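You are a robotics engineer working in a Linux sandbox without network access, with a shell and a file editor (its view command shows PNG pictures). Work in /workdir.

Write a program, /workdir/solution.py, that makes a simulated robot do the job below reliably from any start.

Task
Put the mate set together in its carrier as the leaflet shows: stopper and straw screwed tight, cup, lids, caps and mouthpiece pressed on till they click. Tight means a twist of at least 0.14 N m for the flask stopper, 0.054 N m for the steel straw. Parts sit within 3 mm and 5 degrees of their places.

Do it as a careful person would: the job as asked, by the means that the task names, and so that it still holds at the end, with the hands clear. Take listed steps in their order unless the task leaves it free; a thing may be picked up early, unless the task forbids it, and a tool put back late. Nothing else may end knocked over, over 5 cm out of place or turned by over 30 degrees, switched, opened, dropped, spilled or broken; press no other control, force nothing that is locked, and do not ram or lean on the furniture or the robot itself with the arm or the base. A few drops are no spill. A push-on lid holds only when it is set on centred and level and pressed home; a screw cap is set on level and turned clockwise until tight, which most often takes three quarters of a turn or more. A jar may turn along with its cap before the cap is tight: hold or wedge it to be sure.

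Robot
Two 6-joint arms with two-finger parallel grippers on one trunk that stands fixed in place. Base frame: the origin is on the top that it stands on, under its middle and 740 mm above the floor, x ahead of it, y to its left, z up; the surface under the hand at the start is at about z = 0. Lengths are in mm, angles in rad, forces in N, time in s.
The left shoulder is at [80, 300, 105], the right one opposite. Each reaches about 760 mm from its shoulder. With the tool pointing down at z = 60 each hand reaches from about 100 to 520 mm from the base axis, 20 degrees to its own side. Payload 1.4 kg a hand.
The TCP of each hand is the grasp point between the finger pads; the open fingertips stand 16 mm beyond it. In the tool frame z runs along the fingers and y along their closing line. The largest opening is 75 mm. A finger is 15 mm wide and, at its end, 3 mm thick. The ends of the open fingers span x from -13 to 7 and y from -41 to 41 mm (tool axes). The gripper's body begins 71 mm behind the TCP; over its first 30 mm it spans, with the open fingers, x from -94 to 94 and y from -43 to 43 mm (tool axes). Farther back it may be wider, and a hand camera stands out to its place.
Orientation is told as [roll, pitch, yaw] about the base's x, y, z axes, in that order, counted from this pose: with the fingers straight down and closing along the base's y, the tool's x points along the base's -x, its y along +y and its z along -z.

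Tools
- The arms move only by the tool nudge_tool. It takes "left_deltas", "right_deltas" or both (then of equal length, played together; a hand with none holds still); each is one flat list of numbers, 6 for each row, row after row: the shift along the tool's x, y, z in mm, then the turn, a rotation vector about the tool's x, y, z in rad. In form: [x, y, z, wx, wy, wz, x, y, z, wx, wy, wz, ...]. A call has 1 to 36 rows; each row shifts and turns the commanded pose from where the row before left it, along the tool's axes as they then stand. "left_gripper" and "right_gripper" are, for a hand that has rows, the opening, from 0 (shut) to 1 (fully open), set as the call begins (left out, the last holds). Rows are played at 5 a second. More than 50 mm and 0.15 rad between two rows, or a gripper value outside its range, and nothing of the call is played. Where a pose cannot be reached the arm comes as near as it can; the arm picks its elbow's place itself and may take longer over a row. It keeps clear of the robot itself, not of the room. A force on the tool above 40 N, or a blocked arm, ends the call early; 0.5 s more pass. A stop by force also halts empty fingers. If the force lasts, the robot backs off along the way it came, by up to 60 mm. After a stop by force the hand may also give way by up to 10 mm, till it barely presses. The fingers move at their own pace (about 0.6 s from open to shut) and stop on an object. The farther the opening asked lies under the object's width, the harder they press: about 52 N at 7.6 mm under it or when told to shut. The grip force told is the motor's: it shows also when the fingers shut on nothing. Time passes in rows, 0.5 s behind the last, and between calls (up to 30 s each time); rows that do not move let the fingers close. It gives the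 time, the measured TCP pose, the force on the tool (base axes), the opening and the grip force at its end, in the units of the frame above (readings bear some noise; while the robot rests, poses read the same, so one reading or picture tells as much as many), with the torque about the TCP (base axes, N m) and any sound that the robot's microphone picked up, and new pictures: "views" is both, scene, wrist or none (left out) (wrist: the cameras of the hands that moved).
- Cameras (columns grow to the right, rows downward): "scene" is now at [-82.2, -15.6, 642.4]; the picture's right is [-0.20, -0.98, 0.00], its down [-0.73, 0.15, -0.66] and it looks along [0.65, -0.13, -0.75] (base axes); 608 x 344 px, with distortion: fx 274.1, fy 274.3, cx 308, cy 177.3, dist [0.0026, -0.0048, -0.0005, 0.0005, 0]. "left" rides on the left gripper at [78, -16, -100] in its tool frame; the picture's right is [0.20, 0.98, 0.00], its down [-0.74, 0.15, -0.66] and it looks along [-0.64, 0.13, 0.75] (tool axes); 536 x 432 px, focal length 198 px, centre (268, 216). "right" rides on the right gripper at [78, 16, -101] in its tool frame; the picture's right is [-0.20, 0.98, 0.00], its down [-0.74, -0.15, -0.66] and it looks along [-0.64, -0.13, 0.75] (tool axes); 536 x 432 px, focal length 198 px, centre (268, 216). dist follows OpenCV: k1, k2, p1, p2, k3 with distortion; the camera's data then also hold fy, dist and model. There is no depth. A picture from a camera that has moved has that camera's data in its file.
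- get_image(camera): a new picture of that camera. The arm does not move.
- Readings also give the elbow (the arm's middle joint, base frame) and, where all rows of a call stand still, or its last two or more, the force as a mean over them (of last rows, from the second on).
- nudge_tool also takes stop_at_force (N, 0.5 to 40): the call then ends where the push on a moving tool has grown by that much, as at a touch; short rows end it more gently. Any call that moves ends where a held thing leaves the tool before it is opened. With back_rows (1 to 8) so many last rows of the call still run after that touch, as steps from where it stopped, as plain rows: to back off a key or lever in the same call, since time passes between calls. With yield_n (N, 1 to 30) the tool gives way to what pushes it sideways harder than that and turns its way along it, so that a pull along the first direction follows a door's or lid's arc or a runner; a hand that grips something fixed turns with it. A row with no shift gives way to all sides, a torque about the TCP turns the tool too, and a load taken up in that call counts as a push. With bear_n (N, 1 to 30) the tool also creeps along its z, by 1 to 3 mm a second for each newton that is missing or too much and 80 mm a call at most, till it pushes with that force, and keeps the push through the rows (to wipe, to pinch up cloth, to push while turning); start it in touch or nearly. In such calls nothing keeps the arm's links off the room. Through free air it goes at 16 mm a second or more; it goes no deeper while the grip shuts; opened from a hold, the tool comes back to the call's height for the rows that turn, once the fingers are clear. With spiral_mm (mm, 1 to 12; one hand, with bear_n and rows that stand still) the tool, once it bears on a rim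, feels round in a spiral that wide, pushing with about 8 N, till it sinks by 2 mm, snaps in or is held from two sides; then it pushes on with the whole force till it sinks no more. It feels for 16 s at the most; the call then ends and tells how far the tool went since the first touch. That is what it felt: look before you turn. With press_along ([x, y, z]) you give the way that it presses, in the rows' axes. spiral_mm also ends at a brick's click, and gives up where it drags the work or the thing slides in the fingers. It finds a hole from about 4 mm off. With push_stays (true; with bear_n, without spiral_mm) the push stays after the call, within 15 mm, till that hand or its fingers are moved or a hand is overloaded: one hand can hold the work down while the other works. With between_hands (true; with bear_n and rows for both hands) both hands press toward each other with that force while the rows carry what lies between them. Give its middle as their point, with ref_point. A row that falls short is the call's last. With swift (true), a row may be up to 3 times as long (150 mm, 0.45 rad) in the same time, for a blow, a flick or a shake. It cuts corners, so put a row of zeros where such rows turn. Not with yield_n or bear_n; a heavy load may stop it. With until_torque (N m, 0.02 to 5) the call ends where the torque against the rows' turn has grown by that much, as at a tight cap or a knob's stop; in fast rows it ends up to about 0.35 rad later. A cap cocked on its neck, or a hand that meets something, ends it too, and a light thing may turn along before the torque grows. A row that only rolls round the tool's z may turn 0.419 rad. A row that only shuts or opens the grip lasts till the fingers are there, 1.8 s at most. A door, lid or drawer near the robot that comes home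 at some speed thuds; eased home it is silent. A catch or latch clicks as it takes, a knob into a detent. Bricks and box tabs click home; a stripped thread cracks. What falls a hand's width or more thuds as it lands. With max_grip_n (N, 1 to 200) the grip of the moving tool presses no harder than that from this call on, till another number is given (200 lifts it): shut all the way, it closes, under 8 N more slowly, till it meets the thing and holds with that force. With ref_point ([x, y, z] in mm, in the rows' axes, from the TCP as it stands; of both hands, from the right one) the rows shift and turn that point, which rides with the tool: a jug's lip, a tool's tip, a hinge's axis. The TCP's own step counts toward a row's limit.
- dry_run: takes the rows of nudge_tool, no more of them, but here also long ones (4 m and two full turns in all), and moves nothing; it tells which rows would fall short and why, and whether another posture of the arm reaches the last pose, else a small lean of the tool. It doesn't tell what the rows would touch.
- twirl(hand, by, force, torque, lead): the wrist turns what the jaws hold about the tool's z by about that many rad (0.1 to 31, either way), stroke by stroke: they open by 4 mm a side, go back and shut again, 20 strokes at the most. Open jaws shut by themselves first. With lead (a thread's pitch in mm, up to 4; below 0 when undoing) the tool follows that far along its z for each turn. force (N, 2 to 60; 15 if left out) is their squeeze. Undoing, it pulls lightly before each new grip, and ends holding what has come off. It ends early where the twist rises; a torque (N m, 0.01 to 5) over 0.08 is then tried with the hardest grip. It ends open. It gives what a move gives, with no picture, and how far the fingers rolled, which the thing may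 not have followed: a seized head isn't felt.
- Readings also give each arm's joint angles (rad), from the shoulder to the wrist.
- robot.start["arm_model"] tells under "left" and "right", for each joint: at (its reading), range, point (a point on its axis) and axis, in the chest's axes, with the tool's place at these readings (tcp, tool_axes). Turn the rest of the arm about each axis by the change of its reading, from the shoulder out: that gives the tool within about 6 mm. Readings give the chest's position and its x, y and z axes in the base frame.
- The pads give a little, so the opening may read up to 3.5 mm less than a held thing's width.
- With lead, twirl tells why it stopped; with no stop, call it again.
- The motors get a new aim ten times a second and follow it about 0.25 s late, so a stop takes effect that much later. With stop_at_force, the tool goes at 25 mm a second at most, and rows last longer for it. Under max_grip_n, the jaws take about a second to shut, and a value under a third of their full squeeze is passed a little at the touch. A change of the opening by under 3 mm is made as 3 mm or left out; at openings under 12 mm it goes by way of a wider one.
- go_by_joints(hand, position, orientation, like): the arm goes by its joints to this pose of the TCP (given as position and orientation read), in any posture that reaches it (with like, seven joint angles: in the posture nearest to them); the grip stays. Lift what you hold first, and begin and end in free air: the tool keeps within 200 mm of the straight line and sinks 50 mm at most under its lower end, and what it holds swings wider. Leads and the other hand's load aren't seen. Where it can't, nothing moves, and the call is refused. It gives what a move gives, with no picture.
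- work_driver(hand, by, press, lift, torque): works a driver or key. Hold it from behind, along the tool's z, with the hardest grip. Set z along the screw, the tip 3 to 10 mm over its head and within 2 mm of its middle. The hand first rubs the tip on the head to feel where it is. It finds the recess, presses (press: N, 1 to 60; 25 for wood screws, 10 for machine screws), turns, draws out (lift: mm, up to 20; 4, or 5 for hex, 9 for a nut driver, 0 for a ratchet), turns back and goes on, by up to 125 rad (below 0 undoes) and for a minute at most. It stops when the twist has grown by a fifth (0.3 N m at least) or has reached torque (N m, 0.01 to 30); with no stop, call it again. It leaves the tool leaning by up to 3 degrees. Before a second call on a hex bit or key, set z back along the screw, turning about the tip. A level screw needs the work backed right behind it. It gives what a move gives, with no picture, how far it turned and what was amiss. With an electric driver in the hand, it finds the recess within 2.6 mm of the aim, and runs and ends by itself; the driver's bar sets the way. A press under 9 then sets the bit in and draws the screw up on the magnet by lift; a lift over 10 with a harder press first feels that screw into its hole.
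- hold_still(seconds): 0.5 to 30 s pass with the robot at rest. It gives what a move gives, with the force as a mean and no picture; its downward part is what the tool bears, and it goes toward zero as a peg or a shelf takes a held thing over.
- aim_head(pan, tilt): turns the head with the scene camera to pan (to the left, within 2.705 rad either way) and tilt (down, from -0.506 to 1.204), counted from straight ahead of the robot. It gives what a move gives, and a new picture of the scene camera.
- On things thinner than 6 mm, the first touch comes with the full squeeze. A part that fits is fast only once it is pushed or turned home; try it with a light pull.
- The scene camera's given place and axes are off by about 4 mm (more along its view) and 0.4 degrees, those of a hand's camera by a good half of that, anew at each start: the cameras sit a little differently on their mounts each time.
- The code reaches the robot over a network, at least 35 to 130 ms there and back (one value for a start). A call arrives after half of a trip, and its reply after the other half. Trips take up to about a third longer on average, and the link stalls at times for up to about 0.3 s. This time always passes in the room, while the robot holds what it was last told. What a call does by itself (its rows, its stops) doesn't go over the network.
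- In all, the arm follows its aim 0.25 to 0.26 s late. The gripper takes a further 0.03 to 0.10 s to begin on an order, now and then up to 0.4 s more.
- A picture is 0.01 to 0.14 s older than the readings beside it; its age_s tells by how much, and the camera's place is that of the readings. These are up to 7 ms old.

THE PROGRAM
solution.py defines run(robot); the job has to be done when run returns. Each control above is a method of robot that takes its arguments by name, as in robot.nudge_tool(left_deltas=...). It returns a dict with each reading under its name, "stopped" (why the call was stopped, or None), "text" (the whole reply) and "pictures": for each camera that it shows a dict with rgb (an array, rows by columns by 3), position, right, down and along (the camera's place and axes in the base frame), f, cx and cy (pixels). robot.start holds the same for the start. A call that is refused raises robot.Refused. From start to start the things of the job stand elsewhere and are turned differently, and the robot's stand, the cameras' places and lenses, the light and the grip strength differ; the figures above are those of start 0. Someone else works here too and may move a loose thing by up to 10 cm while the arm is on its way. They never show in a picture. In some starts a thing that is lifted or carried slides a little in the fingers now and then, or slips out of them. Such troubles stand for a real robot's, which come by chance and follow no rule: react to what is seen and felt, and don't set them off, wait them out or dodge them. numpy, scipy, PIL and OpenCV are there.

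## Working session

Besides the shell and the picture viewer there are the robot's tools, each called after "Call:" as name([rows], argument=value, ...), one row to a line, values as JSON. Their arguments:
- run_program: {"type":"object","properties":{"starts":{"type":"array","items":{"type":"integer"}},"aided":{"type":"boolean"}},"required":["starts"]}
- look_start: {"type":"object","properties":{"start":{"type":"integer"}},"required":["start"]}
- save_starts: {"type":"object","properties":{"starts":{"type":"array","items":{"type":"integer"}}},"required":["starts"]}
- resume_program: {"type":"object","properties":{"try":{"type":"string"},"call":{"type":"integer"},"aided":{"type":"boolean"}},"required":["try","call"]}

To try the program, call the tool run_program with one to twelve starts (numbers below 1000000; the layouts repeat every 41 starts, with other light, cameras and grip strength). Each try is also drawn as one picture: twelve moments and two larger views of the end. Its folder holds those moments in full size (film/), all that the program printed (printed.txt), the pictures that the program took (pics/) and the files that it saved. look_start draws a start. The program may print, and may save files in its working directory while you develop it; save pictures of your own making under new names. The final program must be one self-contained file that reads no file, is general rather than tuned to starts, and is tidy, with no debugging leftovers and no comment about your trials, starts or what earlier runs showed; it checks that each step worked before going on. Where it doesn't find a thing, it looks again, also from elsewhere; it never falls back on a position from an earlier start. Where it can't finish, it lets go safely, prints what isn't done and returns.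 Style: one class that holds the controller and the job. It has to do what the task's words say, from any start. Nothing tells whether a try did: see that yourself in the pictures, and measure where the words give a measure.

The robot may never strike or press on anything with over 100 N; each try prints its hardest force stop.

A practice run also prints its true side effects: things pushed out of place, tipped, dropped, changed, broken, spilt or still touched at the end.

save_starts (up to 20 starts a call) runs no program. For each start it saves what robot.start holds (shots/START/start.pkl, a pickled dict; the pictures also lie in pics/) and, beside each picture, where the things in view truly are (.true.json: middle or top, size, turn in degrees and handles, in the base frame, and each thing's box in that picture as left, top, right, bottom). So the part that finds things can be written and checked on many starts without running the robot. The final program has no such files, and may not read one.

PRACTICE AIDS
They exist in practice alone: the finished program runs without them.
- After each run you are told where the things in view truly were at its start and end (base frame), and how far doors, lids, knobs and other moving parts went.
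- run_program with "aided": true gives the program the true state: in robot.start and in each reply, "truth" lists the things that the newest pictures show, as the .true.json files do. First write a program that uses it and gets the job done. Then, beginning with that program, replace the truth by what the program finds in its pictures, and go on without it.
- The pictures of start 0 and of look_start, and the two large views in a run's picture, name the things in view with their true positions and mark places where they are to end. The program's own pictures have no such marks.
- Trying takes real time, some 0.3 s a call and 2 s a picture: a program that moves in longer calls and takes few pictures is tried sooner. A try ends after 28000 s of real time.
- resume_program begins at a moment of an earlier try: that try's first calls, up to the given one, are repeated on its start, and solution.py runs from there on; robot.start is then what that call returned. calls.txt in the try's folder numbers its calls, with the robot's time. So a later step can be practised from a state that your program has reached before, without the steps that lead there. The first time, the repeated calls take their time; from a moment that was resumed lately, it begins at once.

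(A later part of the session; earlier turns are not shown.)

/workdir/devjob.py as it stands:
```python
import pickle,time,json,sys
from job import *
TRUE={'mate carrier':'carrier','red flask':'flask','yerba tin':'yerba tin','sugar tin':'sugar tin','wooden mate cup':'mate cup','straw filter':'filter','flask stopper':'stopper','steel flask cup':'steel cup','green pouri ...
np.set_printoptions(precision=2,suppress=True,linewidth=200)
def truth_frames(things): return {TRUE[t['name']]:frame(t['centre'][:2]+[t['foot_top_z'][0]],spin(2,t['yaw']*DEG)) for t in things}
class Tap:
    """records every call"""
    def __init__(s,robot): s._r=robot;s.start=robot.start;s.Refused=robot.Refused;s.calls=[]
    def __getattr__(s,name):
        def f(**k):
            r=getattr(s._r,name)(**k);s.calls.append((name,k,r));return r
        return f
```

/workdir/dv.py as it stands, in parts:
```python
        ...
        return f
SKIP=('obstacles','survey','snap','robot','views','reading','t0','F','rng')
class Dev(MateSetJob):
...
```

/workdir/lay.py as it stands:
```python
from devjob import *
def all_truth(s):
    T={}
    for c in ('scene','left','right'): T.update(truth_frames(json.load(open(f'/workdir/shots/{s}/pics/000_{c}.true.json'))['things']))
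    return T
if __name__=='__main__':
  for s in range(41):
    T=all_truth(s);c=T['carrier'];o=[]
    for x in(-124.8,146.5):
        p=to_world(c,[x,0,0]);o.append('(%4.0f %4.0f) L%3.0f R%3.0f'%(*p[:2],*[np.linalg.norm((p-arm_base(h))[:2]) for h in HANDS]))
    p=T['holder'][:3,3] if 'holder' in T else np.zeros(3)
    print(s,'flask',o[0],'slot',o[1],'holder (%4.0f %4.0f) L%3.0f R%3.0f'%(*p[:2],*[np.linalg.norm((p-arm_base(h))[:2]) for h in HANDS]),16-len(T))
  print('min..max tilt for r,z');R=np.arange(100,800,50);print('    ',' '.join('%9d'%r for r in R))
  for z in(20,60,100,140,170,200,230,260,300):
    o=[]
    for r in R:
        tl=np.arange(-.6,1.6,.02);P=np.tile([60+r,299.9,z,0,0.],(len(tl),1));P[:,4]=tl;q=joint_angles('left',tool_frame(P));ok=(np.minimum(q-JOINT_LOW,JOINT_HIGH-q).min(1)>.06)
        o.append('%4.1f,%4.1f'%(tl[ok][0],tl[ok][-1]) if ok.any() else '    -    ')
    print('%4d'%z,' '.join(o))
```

```bash
cd /workdir && cat src/60_handling.py
```

```text
    # ------------------------------------------------------------------------------------------------------ handling

    def look(self, *hands, views=None):
        """Updates the estimate from the hands' cameras; gives, for each thing, the best support that it found."""
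        self.views, support = views or self.snap(*hands), {}
        for view in self.views:
            for name, fit in self.observe(view).items():
                support[name] = max(support.get(name, 0), fit.support)
        return support

    def grasp_frame(self, name, pose):
        """The tool frame, at the yaw and tilt of the pose, that grips a part; one that lies is gripped square."""
        t = self.where(name)
        return tool_frame(pinching(name, t, pose[3] + lying(t) * wrapped(bearing_of(t[:3, 2]) - pose[3], np.pi), pose[4]))

    def reach(self, hand, name, pose):
        """Brings the open fingers down round a part."""
        self.park(OTHER[hand])
        hover = self.raised(hand, pose, self.lift_of(name) + 3)
        self.travel(hand, hover, self.spread_for(name))
        clear = frame((top_over_pinch(name, self.where(name)) + 12) * UP)
        for _ in range(2):
            if self.look(hand).get(name, 0) < SEEN:
                (self.fallen if name in self.strayed else self.missed).add(name)
                self.strayed.add(name)
                raise RuntimeError(f"the {name} is not where it was")
            if self.recheck(self.views):
                raise RuntimeError("a thing was moved")
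            self.settle(hand, clear @ self.grasp_frame(name, hover), within=1.2, tries=2)
        if not self.move(hand, frame(5 * UP) @ self.grasp_frame(name, pose), stride=8):
            raise RuntimeError(f"the {hand} hand was stopped at the {name}")
        self.look(hand)
        self.settle(hand, self.grasp_frame(name, pose), PINCH * UP, within=0.7, tries=3)

    def grips(self, hand, name):
        return -6 < self.opening[hand] - PARTS[name].grip[1] < 2.5

    def grip(self, name, leg):
        """Closes the fingers on a part, which from then on moves with the hand."""
        hand = leg.hand
        self.reach(hand, name, leg.pick)
        self.look(hand)
        self.set_fingers(hand, 0, max_grip_n=PARTS[name].squeeze)
        if not self.grips(hand, name):
            self.fallen.add(name)
            raise RuntimeError(f"the fingers missed the {name}")
        parent, t = self.things[name].parent, self.where(name)
        depth = PARTS[name].depth if parent == PARTS[name].base else {"straw": 22.0, "mouthpiece": 8.0}.get(name, 0.0) * (parent == "holder")
        back = resting_place(parent, np.linalg.inv(self.where(parent)) @ t, depth)
        self.way_back = SimpleNamespace(hand=hand, place=leg.pick, goal=back)
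        t[:3, 3] -= self.where(hand)[:3, 1] * to_local(self.where(hand), to_world(t, [0, 0, PARTS[name].grip[0]]))[1]
        self.put(name, t, [0.7, 0.7, 1, 0.012, 0.012, 0.05 * (name == "filter")], hand)

    def pick(self, name, leg):
        """Grips a part and lifts it."""
        self.grip(name, leg)
        self.move(leg.hand, frame(LIFT * UP) @ self.where(leg.hand), stride=12)
        self.check_load(name, [leg.hand])

    def check_load(self, name, cameras):
        """Makes sure that the first of these hands still has a part, and sees how it has slid; tells whether it shows."""
        self.views, options = self.snap(*cameras), []
        if not self.grips(cameras[0], name):
            raise RuntimeError(f"the {name} slipped out of the fingers")
        for view in self.views:
            self.observe(view, without=name)
        mean, cov = self.mean, self.cov
        traces = [self.visible_trace(view, name, np.linalg.inv(self.lens(view)) @ self.where(name)) for view in self.views]
        counts = np.array([len(trace.at) if trace else 0 for trace in traces])
        for slide, swing, doubt in SLIPS:
            if not options or max(options)[0] < 0.9 - doubt:
                self.mean, self.cov = mean, cov.copy()
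                self.loosen(name, self.slip_spread(name, slide, swing))
                fits = [self.observe(view, [name]).get(name) for view in self.views]
                shares = [fit.support * min(1.15 * fit.count / (count + 1), 1) if fit else 0 for fit, count in zip(fits, counts)]
                options.append((np.average(shares, weights=np.sqrt(counts) + 1e-6) - doubt, slide + swing, max(shares), self.mean, self.cov))
                self.mean = mean
                for view in self.views:
                    self.pin(view)
        _, _, support, self.mean, self.cov = max(options)
        return support > 0.5

    def seat_of(self, goal, height=0.0):
        return self.where(goal.base) @ frame(height * UP) @ goal.seat

    def place_of(self, name):
        """The frame of a part when it and all under it sit exactly in their places."""
        return self.place_of(PARTS[name].base) @ PARTS[name].seat if name in PARTS else self.where(name)

    def offset(self, name, goal):
        """How far a part is from a seat, in the axes of the seat's base, and how far it leans from it."""
        t = np.linalg.inv(self.where(goal.base)) @ self.where(name)
        return (t - goal.seat)[:3, 3], np.arccos(min(t[:3, 2] @ goal.seat[:3, 2], 1))

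    def carrying_frame(self, name, leg, height):
        """The tool frame, at about the leg's yaw, that holds the part at this height over the leg's goal."""
        t, grip = self.seat_of(leg.goal, height), np.linalg.inv(self.where(name)) @ self.where(leg.hand)
        turn = wrapped(bearing_of(tool_frame(leg.place)[:3, 1] @ t[:3, :3]) - bearing_of(grip[:3, 1]))
        return t @ standing(0, 0, np.pi * round(turn / np.pi) if name == "filter" else turn) @ grip

    def watch(self, name, leg):
        """Brings the free hand's camera to see the mouth of a seat from the side; tells whether it can."""
        hand, target = OTHER[leg.hand], self.seat_of(leg.goal, leg.goal.depth)[:3, 3]
        prisms = (self.obstacles() + self.arm_prisms(leg.hand, margin=30)
                  + self.arm_prisms(leg.hand, self.carrying_frame(name, leg, 0), WIDEST, 30))
        poses, lenses = self.viewpoints(hand, target, prisms, 130, 330, 0.2, 0.8)
        across = unit((self.where(leg.hand) @ MOUNTS[leg.hand])[:3, 3] - target)
        merits = -np.linalg.norm(lenses - target, axis=1) / 120 - np.abs(unit(lenses - target) @ across) ** 2
        solids = self.robot_solids(hand)
        marks = np.r_[target + (SHAPES[name].radius + 2) * CIRCLE, target + [[0, 0, 15], [0, 0, 30]]]
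        best = np.argsort(-merits)[:25]
        shown = [1 - self.hidden(solids, lenses[k], marks, [name]).mean() for k in best]
        for k in best[np.argsort(-merits[best] - 3 * np.array(shown))][:3]:
            if self.passes(hand, poses[k]) and self.attempt(self.travel, hand, poses[k], WIDEST):
                return True
        return False

    def line_up(self, name, leg, cameras):
        """Brings the held part to just above its goal, centred and level."""
        hand, depth = leg.hand, leg.goal.depth
        entry = self.entry_of(name, leg.goal) - 8
        for height in [entry] + [depth + 3.5] * 4:
            foot = to_local(self.where(hand), self.where(name)[:3, 3])
            self.settle(hand, self.carrying_frame(name, leg, height), foot, 0.45 if depth else 2)
            shown = self.check_load(name, cameras)
            place, lean = self.offset(name, leg.goal)
            if shown and np.linalg.norm(place[:2]) < (0.55 if depth else 3) and lean < 1.2 * DEG and height < depth + 8:
                break

    def lower(self, name, leg):
        """Lowers the held part straight down till it rests on something, and bears on it lightly."""
        hand, goal, top = leg.hand, leg.goal, self.where(leg.hand)
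        self.lag[hand] += joint_angles(hand, self.aim[hand]) - joint_angles(hand, self.command_for(hand, top))
        start, end = self.offset(name, goal)[0][2], goal.rest - (2 if goal.depth else 12)
        for height in np.linspace(start, end, int((start - end) / 6) + 2)[1:]:
            self.move(hand, frame((height - start) * UP) @ top, stride=2.5)
            if not self.grips(hand, name):
                raise RuntimeError(f"the {name} slipped out of the fingers")
            if self.offset(name, goal)[0][2] > height + 4.5:
                break
        self.move(hand, frame((self.offset(name, goal)[0][2] - start) * UP) @ top, push=3, stride=4)

    def deliver(self, name, leg):
        """Carries the held part to its goal and lowers it till it rests there; gives the cameras that see it."""
        hand, goal, cameras = leg.hand, leg.goal, [leg.hand]
        self.park(OTHER[hand])
        self.travel(hand, pose_of(self.carrying_frame(name, leg, self.entry_of(name, goal))))
        for attempt in range(6):
            if goal.depth and self.watch(name, leg):
                cameras = [hand, OTHER[hand]]
            self.loosen_stack(goal.base)
            self.check_load(name, cameras)
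            if self.recheck(self.views):
                raise RuntimeError("a thing was moved")
            if name == "filter" and attempt:
                self.orient(name, self.views)
            if self.room(hand, self.carrying_frame(name, leg, 8), PARTS[name].grip[1], self.obstacles(without=[goal.base])) < 0:
                raise self.cramped(f"no room for the hand with the {name}")
            self.line_up(name, leg, cameras)
            self.lower(name, leg)
            if not goal.depth:
                return cameras
            self.loosen_stack(goal.base)
            self.check_load(name, cameras)
            if self.offset(name, goal)[0][2] < goal.rest + min(0.6 * (goal.depth - goal.rest), 5):
                return cameras
            self.draw_back(name, leg)
        raise RuntimeError(f"the {name} does not go into its place")

    def draw_back(self, name, leg):
        """Lifts the held part off a goal that did not take it; it may have swung in the fingers."""
        self.move(leg.hand, self.carrying_frame(name, leg, self.entry_of(name, leg.goal)), stride=8)
        self.loosen(name, self.slip_spread(name, 1, 0.04))

    def let_go(self, hand, name, base, t=None):
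        """Opens the fingers round a part, which from then on moves with the base, and draws the hand up."""
        self.put(name, self.where(name) if t is None else t, [0.8, 0.8, 1.5, 0.02, 0.02, 0.05 * (name == "filter")], base)
        self.lag[hand] = np.zeros(6)
        self.move(hand, self.where(hand))
        self.loosen_stack(base)
        self.set_fingers(hand, self.spread_for(name))
        self.rise(hand, self.lift_of(name))

    def set_down(self, name, leg):
        """Stands the held part at a goal where it stays loose."""
        cameras = self.deliver(name, leg)
        self.let_go(leg.hand, name, leg.goal.base)
        if leg.goal.base is None and leg.goal.seat[2, 2] < 0.999:
            self.fallen.add(name)
        self.look(*cameras)

    def press(self, name, leg, cameras=None):
        """Presses the held part home, harder and harder till it clicks; a hand too weak there leaves it on its seat."""
        hand, goal = leg.hand, leg.goal
        self.sounds.clear()
        for _ in range(3):
            cameras = cameras or self.deliver(name, leg)
            most = np.clip(self.strength(hand, self.carrying_frame(name, leg, 0)), 6, FIRMEST)
            for push in np.linspace(6, most, int(most / 3)):
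                height = max(self.offset(name, goal)[0][2] - 1.5, 0)
                if "snap" in self.sounds or not self.move(hand, self.carrying_frame(name, leg, height), push=push, stride=6):
                    break
            self.move(hand, self.carrying_frame(name, leg, 0), stride=8)
            if "snap" in self.sounds:
                self.fastened.add(name)
            if name in self.fastened or push < FIRMEST:
                self.let_go(hand, name, goal.base, self.seat_of(goal) if name in self.fastened else None)
                self.look(*cameras)
                return
            self.draw_back(name, leg)
            cameras = None
        raise RuntimeError(f"the {name} does not click")

    def press_anew(self, name):
        """Presses home a part that rests on its seat, with the strongest grip."""
        hand, pose = self.best_grip(name)
        leg = SimpleNamespace(hand=hand, pick=pose, place=pose, goal=PARTS[name])
        self.grip(name, leg)
        self.press(name, leg, [hand])
        if name not in self.fastened:
            raise RuntimeError(f"the {name} does not click")

    def straighten(self, name):
        """Grips a seated part that leans with the parts under it, and stands them upright."""
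        hand, pose = self.best_grip(name)
        self.reach(hand, name, pose)
        self.set_fingers(hand, 0, max_grip_n=PARTS[name].squeeze)
        self.move(hand, tool_frame(pinching(name, self.place_of(name), *pose[3:])), stride=2, rest=3)
        self.set_fingers(hand, self.spread_for(name))
        self.rise(hand, self.lift_of(name))
        t = self.where("filter")
        self.put("filter", frame(t[:3, 3], spin(2, heading(t))), [0.7, 0.7, 0.3, 0.02, 0.02, 0.05], "carrier")
        self.look(hand)

    def stroke(self, hand, axis, start, turn, push, **options):
        """Turns the tool clockwise from the frame start about the z axis of a frame, pushing down; gives its last frame."""
        share = np.linspace(0, 1, int(abs(turn) / 0.11) + 3)[1:]
        aims = axis @ frame(np.zeros((len(share), 3)), spin(2, -turn * share)) @ np.linalg.inv(axis) @ start
        if self.command(hand, self.command_for(hand, aims, push), **options):
            return aims[-1]
        if "until_torque" not in options:
            raise RuntimeError(f"the {hand} hand was stopped in a turn")
        return self.where(hand)

    def swing(self, hand, name, pose, **options):
        """Swings the open fingers round a part to the yaw of the pose."""
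        turn = wrapped(pose_of(self.where(hand))[3] - pose[3])
        return self.stroke(hand, self.where(name), self.grasp_frame(name, pose + [0, 0, 0, turn, 0]), turn, 0, **options)

    def start_thread(self, name, leg):
        """Sets the held part into its thread and turns it as far as the hand can."""
        hand = leg.hand
        cameras = self.deliver(name, leg)
        axis, start = self.seat_of(leg.goal), self.carrying_frame(name, leg, leg.goal.rest)
        turns = np.arange(1, 13) * 0.1
        arc = axis @ frame(np.zeros((len(turns), 3)), spin(2, -turns)) @ np.linalg.inv(axis) @ start
        prisms = self.obstacles(hand, without=[leg.goal.base])
        free = np.minimum(*(self.room(hand, frame(z * UP) @ arc, self.spread_for(name), prisms) for z in (0, self.lift_of(name)))) > 3
        turn = 0.1 * np.cumprod(free).sum()
        if turn:
            self.move(hand, self.stroke(hand, axis, start, turn, 3))
        self.fastened.add(name)
        self.let_go(hand, name, leg.goal.base)
        self.look(*cameras)

    def hold(self, hand, name, pose):
        """Grips a thing from the side, at the height, yaw and tilt of the pose."""
        self.travel(hand, pose_of(tool_frame(pose) @ frame(-55 * UP)), WIDEST)
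        self.look(hand)
        t = self.where(name)
        t = tool_frame(np.r_[to_world(t, [0, 0, pose[2] - t[2, 3]]), pose[3:]])
        self.settle(hand, t @ frame(-50 * UP), within=1.0, tries=2)
        self.move(hand, t, stride=10)
        self.set_fingers(hand, 0, max_grip_n=45)
        return t

    def screw(self, name):
        """Turns a part that stands in its thread till it is tight, the flask held by the other hand where that can reach."""
        part, prisms = PARTS[name], self.obstacles(without=[name, PARTS[name].base])
        sweeps = [self.sweep(hand, name, prisms, push) for hand in HANDS for push in ((10, 16, 22) if part.base == "flask" else (10,))]
        sweeps += [sweep for hand in HANDS if part.base == "flask" for sweep in self.held_sweeps(hand, name)]
        sweep = max(sweeps, key=lambda sweep: sweep.merit)
        if not sweep.turn:
            raise self.cramped(f"no room to turn the {name}")
        hand = sweep.hand
        self.reach(hand, name, sweep.entry)
        holding = None if sweep.hold is None else self.hold(OTHER[hand], part.base, sweep.hold)
        try:
            self.tighten(name, sweep, wedged=part.base == "flask" and holding is None)
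        finally:
            if holding is not None:
                self.set_fingers(OTHER[hand], WIDEST)
                self.move(OTHER[hand], holding @ frame(-55 * UP), stride=12)
        self.swing(hand, name, sweep.entry)
        self.rise(hand, self.lift_of(name))
        self.loosen_stack(name)
        self.look(hand)

    def tighten(self, name, sweep, wedged):
        """Turns a part stroke by stroke till the twist has twice been well over what it must be.

        A wedged base is pressed onto its floor, so that it does not turn along before the part is tight.
        """
        part, hand, twists = PARTS[name], sweep.hand, []
        self.swing(hand, name, sweep.start, opening=part.grip[1] + 10)
        self.swing(hand, name, sweep.start - [0, 0, 0, sweep.turn, 0], rest=4)
        idle = self.reading[hand + "_wrist_torque"][2]
        for count in range(int(35 / sweep.turn)):
            self.swing(hand, name, sweep.start)
            if count % 3 == 2:
                self.loosen(name, [0, 0, 1, 0, 0, 0])
                self.look(hand)
            axis, left = self.seat_of(part), self.offset(name, part)[0][2]
            start = tool_frame(pinching(name, axis @ frame(left * UP), *sweep.start[3:]))
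            self.move(hand, start, opening=0, max_grip_n=part.squeeze, rest=5)
            if not self.grips(hand, name):
                raise RuntimeError(f"the fingers missed the {name}")
            end = self.stroke(hand, axis, start, sweep.turn, (sweep.push if left < 2 else 8) if wedged else 3, rest=4, until_torque=2.2 * part.twist)
            twist = 2 * part.twist if self.reading["stopped"] else self.reading[hand + "_wrist_torque"][2] - idle
            twists.append(twist * (left < 2))
            self.move(hand, end, stride=10)
            self.set_fingers(hand, part.grip[1] + 10)
            self.things[name].local[2, 3] -= np.clip(left, 0, part.pitch * sweep.turn / (2 * np.pi))
            if len(twists) > 1 and min(twists[-2:]) > 1.4 * part.twist:
                return
        if np.mean(twists[-4:]) < part.twist:
            raise RuntimeError(f"the {name} does not get tight")
```

```bash
cd /workdir && cat src/40_motion.py
```

```text
    # -------------------------------------------------------------------------------------------------------- moving

    def play(self, hand, rows, opening=None, **options):
        """Plays rows in as many calls as they need; tells whether all were played."""
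        if opening is not None:
            options[hand + "_gripper"] = float(np.clip(opening / WIDEST, 0, 1))
        for first in range(0, len(rows), 36):
            options[hand + "_deltas"] = [float(v) for v in np.ravel(rows[first:first + 36])]
            reply = self.take_reading(self.robot.nudge_tool(**options))
            if reply["stopped"] or "out of reach" in reply["text"]:
                self.aim[hand] = self.read_frame(hand)
                return False
        return True

    def command(self, hand, aims, stride=35.0, rest=1, **options):
        """Shifts the commanded frame through the aims; tells whether it got to the last one unstopped."""
        rows = []
        for aim in aims:
            step = np.linalg.inv(self.aim[hand]) @ aim
            turn = rotation_vector(step[:3, :3])
            count = int(max(np.linalg.norm(step[:3, 3]) / stride, np.linalg.norm(turn) / 0.14)) + 1
            rows += [np.r_[Rotation.from_rotvec(-turn * k / count).apply(step[:3, 3]), turn] / count for k in range(count)]
            self.aim[hand] = aim
        return self.play(hand, rows + [np.zeros(6)] * rest, **options)

    def move(self, hand, t, push=0.0, **options):
        """Moves the tool straight to a true frame, where it is to push down so hard."""
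        return self.command(hand, [self.command_for(hand, t, push)], **options)

    def settle(self, hand, t, point=(0, 0, 0), within=0.6, tries=4):
        """Comes down to a true frame, each time from the same side, till the joints' lag is known at a point of the tool."""
        goal = self.read_joints(hand, t)
        back = self.read_joints(hand, frame(11 * UP) @ t) - goal
        back = np.copysign(np.maximum(np.abs(back), BACKLASH), back + 1e-4)
        for attempt in range(tries):
            way = joint_angles(hand, self.command_for(hand, t)) + np.outer([1, 0.8, 0.45, 0.2, 0.06, 0], back)
            if not self.command(hand, link_frames(hand, way.clip(JOINT_LOW, JOINT_HIGH))[3], rest=2):
                raise RuntimeError(f"the {hand} hand was stopped short of its place")
            miss = (to_world(self.where(hand), point) - to_world(t, point)) * [1, 1, 0.5]
            if np.linalg.norm(miss) < within or attempt == tries - 1:
                return np.linalg.norm(miss)
            self.lag[hand] += np.clip(goal - self.joints[hand], -0.03, 0.03) * (0.7 if attempt else 1)

    def set_fingers(self, hand, opening, **options):
        self.play(hand, np.zeros((2, 6)), opening=opening, **options)

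    # ------------------------------------------------------------------------------------------------------ planning

    def balls(self, hand, q, opening, load=None):
        """Centres, radii and girths of the balls that cover an arm at the true joint angles q, its load last."""
        tool = hand_balls(hand, opening)
        girth = np.zeros(0)
        if load is not None:
            tool, girth = np.r_[tool, np.c_[load[:, :3], np.full(len(load), 4.0)]], load[:, 3]
        groups = ARM_BALLS + (tool,)
        centres = np.concatenate([group[:, :3] @ np.swapaxes(t[..., :3, :3], -1, -2) + t[..., None, :3, 3]
                                  for group, t in zip(groups, link_frames(hand, q))], -2)
        radii = np.concatenate([group[:, 3] for group in groups])
        return centres + self.unknowns((hand, "base")), radii, np.pad(girth, (len(radii) - len(girth), 0))

    def load_of(self, name, grip, level):
        """Level discs (x, y, z, radius), in the tool frame, that cover a thing at the frame grip in that frame.

        Small ones all over its side serve for a thing that is not kept level.
        """
        form = SHAPES[name]
        centres = np.linspace(3, form.height - 3, int(form.height / (12 if level else 20)) + 2)[:, None] * UP
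        if not level:
            centres = (centres[:, None] + (form.radius - 4) * CIRCLE[::2]).reshape(-1, 3)
        return np.c_[to_world(grip, centres), np.full(len(centres), form.radius - 3 if level else 2)]

    def present_load(self, hand):
        name = self.held(hand)
        return name and self.load_of(name, np.linalg.inv(self.where(hand)) @ self.where(name), upright(self.where(name)))

    def arm_prisms(self, hand, t=None, opening=None, margin=8.0):
        """An arm as obstacles, where it is or with its tool at the frame t."""
        q = self.true_joints(hand, self.where(hand) if t is None else t)
        centres, radii, girths = self.balls(hand, q, self.opening[hand] if opening is None else opening, self.present_load(hand))
        radii = radii + np.maximum(margin, 28 * (np.arange(len(radii)) < len(ARM_BALLS[0]) + len(ARM_BALLS[1])))
        return [prism(x, y, z + 0.85 * r, 0.9 * r + g, foot=z - 0.85 * r) for (x, y, z), r, g in zip(centres, radii, girths)]

    def thing_prisms(self, name, t=None):
        t, prisms = self.where(name) if t is None else t, []
        if not upright(t):
            along = standing(0, 0, bearing_of(t[:3, 2]))
            low, high = np.percentile(to_local(along, outline_of(name, t)), [0, 100], axis=0)
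            return [prism(*to_world(along, (low + high) / 2)[:2], high[2], 0, *(high - low)[:2] / 2, heading(along))]
        for x, y, _, _, length, width, radius, _, top in SHAPES[name].prisms:
            x, y, top = to_world(t, [x, y, top])
            prisms.append(prism(x, y, top, radius, length, width, heading(t)))
        return prisms

    def obstacles(self, hand=None, without=()):
        """The things that no hand holds and, for a given hand, the other arm."""
        prisms = [p for name, thing in self.things.items() if name not in without and thing.parent not in HANDS
                  for p in self.thing_prisms(name)]
        return prisms + (self.arm_prisms(OTHER[hand]) if hand else [])

    def room(self, hand, t, opening, prisms, load=None, enough=40.0):
        """The least gap between an arm with its tool at the frames t and all else; negative where out of reach.

        The gaps of fingers and load count in full, the others less the caution; a joint near its end counts like a gap.
        """
        q = self.true_joints(hand, t.reshape(-1, 4, 4))
        angles = np.array([q, q - self.joint_errors(hand, q)])
        slack = np.minimum(angles - JOINT_LOW, JOINT_HIGH - angles).min((0, 2))
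        room = np.minimum(slack * 250 + 1 - self.caution, enough)
        alive = np.flatnonzero(room > 0)
        if len(alive):
            centres, radii, girths = self.balls(hand, q[alive], opening, load)
            first = sum(map(len, ARM_BALLS))
            bulky = girths == 0
            bulky[first:first + 2 * len(FINGER_BALLS)] = False
            radii = radii + self.caution * bulky
            gaps = np.where(bulky | (girths > 0), centres[..., 2] - radii, enough)
            gaps = np.minimum(gaps, prism_gaps(centres, radii, girths, prisms, enough))
            upper = len(ARM_BALLS[0])
            gaps[:, upper:] = np.minimum(gaps[:, upper:], prism_gaps(
                centres[:, upper:], radii[upper:], girths[upper:], FIXTURES, enough))
            own = np.linalg.norm(centres[:, first::2, None] - centres[:, None, :upper], axis=-1)
            own = (own - (radii + girths)[first::2, None] - radii[:upper]).min((1, 2))
            room[alive] = np.minimum.reduce([room[alive], gaps.min(1), own + self.caution])
        return room.reshape(t.shape[:-2])

    def cramped(self, reason):
        """The error for a lack of room; the tries after it make do with less."""
        self.caution = 0.0
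        return RuntimeError(reason)

    def route(self, hand, start, goal, opening, prisms, load, patience=900):
        """Corner poses of a way that keeps clear of everything, or None; a load keeps its tilt and stays low."""
        start, goal = np.array(start, float), np.array(goal, float)
        for pose in (start, goal):
            outward = np.arctan2(pose[1] - arm_base(hand)[1], pose[0] - 60)
            pose[3] = outward + wrapped(pose[3] - outward)
        scale = np.array([1, 1, 1, 130, 150])
        ends = self.room(hand, tool_frame([start, goal]), opening, prisms, load)
        if ends[1] < -2:
            return None

        def merit(way, pitch):
            marks = np.r_[0, np.cumsum(np.linalg.norm(np.diff(way, axis=0) * scale, axis=1) + 1e-6)]
            along = np.union1d(np.arange(0, marks[-1], pitch), marks)
            poses = np.stack([np.interp(along, marks, column) for column in way.T], -1)
            wanted = np.minimum(np.minimum(ends[0] - 2 + 0.15 * along, ends[1] - 2 + 0.15 * (marks[-1] - along)), 30)
            short = (wanted - self.room(hand, tool_frame(poses), opening, prisms, load))
            if np.any(short > np.maximum(0.7 * wanted, 1)):
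                return -1000 - short.max()
            return -max(short.max(), 0) - 0.02 * marks[-1] - (0 if load is None else 0.05 * poses[:, 2].max())

        def lifted(pose, height, tilt):
            return np.r_[pose[:2], max(pose[2], height), pose[3], pose[4] if load is not None else max(pose[4], tilt)]

        ways = [np.array([start, lifted(start, height, tilt), lifted(goal, height, tilt), goal])
                for height, tilt in ((0, 0), (90, 0), (130, 0.1), (170, 0.3), (210, 0.45), (250, 0.6), (290, 0.75))]
        ways.append(np.linspace(start, goal, 4))
        ranked = sorted(((merit(way, 25), k) for k, way in enumerate(ways)), reverse=True)
        for trial in range(patience):
            if trial % 30 == 0 and ranked[0][0] > -1000 and (trial >= 60 or ranked[0][0] > -30):
                score, k = ranked.pop(0)
                if merit(ways[k], 7) > score - 6:
                    return ways[k]
            way = ways[ranked[min(int(self.rng.exponential(2 + trial / 60)), len(ranked) - 1)][1]].copy()
            if len(way) == 4:
                way = np.insert(way, 2, way[1:3].mean(0), axis=0)
            sway = np.array([70, 70, 45, 0.4, 0.2 * (load is None)]) * self.rng.choice([0.3, 1, 1.6])
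            way[1:4] += self.rng.normal(size=(3, 5)) * sway * (self.rng.random((3, 1)) < 0.6)
            way[1:4, 2] = np.maximum(way[1:4, 2], min(start[2], goal[2]))
            ways.append(way)
            ranked = sorted(ranked + [(merit(way, 25), len(ways) - 1)], reverse=True)
        return None

    def passes(self, hand, goal):
        """Whether an empty hand readily finds a way to a pose."""
        return self.route(hand, pose_of(self.where(hand)), goal, WIDEST, self.obstacles(hand), None, 60) is not None

    def travel(self, hand, goal, opening=None):
        """Takes a hand to a pose by a clear way, and sets the fingers as it starts."""
        width = self.opening[hand] if opening is None else opening
        for _ in range(4):
            way = self.route(hand, pose_of(self.where(hand)), goal, width, self.obstacles(hand), self.present_load(hand))
            if way is not None:
                break
        else:
            raise self.cramped(f"no clear way for the {hand} hand")
        stride = 22 if self.held(hand) else 36
        poses = []
        for a, b in zip(way[:-1], way[1:]):
            length = np.linalg.norm((b - a) * [1, 1, 1, 260, 260])
            if length > 1:
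                share = np.linspace(0, 1, int(length / stride) + 3)[1:, None]
                poses += list(a + (b - a) * (0.5 * share + 0.5 * share ** 2 * (3 - 2 * share)))
        self.lag[hand] = np.zeros(6)
        aims = self.command_for(hand, tool_frame(poses or way[-1:]))
        if not self.command(hand, aims, stride=48, opening=opening):
            raise RuntimeError(f"the {hand} hand was stopped on its way")
        if np.abs(self.joints[hand] - joint_angles(hand, aims[-1])).max() > 0.06:
            self.aim[hand] = self.read_frame(hand)
            self.command(hand, aims[-1:])

    def raised(self, hand, pose, by):
        """A pose that is higher by so much, and tilted no more than the wrist needs there."""
        options = pose + np.array([[0, 0, by, 0, tilt] for tilt in np.arange(30) * 0.03])
        return options[np.argmax(self.room(hand, tool_frame(options), WIDEST, [], enough=3))]

    def rise(self, hand, by):
        """Lifts an empty hand straight up."""
        pose = pose_of(self.where(hand))
        poses = [self.raised(hand, pose, z) for z in np.linspace(0, by, int(by / 13) + 2)[1:]]
        self.command(hand, self.command_for(hand, tool_frame(poses)))

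    def park(self, hand):
        """Takes a hand to its own side, where it hides little and is out of the other's way."""
        if np.linalg.norm(self.where(hand)[:3, 3] - sided(hand, PARK)[:3]) > 50:
            self.travel(hand, sided(hand, PARK))

    def viewpoints(self, hand, target, prisms, near=140.0, far=260.0, low=0.15, high=1.0):
        """Poses from which a hand's camera sees the target clear of its own fingers, with its places there."""
        count = 6000
        bearing, dip = self.rng.uniform(-np.pi, np.pi, count), self.rng.uniform(low, high, count)
        sight = np.c_[np.cos(dip) * np.cos(bearing), np.cos(dip) * np.sin(bearing), -np.sin(dip)]
        lens = target - sight * self.rng.uniform(near, far, (count, 1))
        poses = np.c_[np.zeros((count, 3)), bearing + self.rng.uniform(-0.7, 0.7, count), self.rng.uniform(0, 1.4, count)]
        camera = tool_frame(poses) @ MOUNTS[hand]
        poses[:, :3] = lens - camera[:, :3, 3]
        seen = np.einsum("nij,ni->nj", camera[:, :3, :3], sight)
        column, row = seen[:, 0] / seen[:, 2], seen[:, 1] / seen[:, 2]
        good = (seen[:, 2] > 0) & (np.abs(column) < 0.7) & (row > -0.7) & (row < -0.4) & (poses[:, 2] > 50)
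        poses, lens = poses[good], lens[good]
        good = self.room(hand, tool_frame(poses), WIDEST, prisms, enough=20) >= 15
        return poses[good], lens[good]
```

```bash
cd /workdir && sed -i "s/^SKIP=('obstacles','survey',/SKIP=('tour','look_around','search','obstacles','survey',/" dv.py && time python mock.py smoke 2>&1 | tail -12
```

```text
, [0.03491, 3.10669], [-2.05949, 2.05949]], 'point': [[60.0, -300.0, -40.9], [80.0, -299.8, 0.0], [80.0, -299.8, 0.0], [195.6, -299.0, 237.4], [447.2, -297.3, 256.1], [484.8, -297.0, 181.1], [444.4, -297.1, 146.8]], 'axis': [[0.0, 0.0, 1.0], [-0.007, 1.0, 0.0], [0.0, 0.0, 0.0], [-0.007, 1.0, 0.0], [-0.007, 1.0, 0.0], [-0.9997, -0.007, 0.0253], [-0.0253, 0.0062, -0.9997]], 'slides': [False, False, False, False, False, False, False], 'tcp': [397.1, -296.8, 16.9], 'tool_axes': [[-0.9996, -0.0121, 0.0253], [-0.0119, 0.9999, 0.0065], [-0.0253, 0.0062, -0.9997]]}}, 'heard': 'snap'}
    12 relocated flask by 1  [600.  155.2]
    12 identify flask 1 views [(67, 0, 0), (25, 90, 17), (-1, 90, -71)]  

real	0m15.839s
user	0m17.149s
sys	0m0.262s
```

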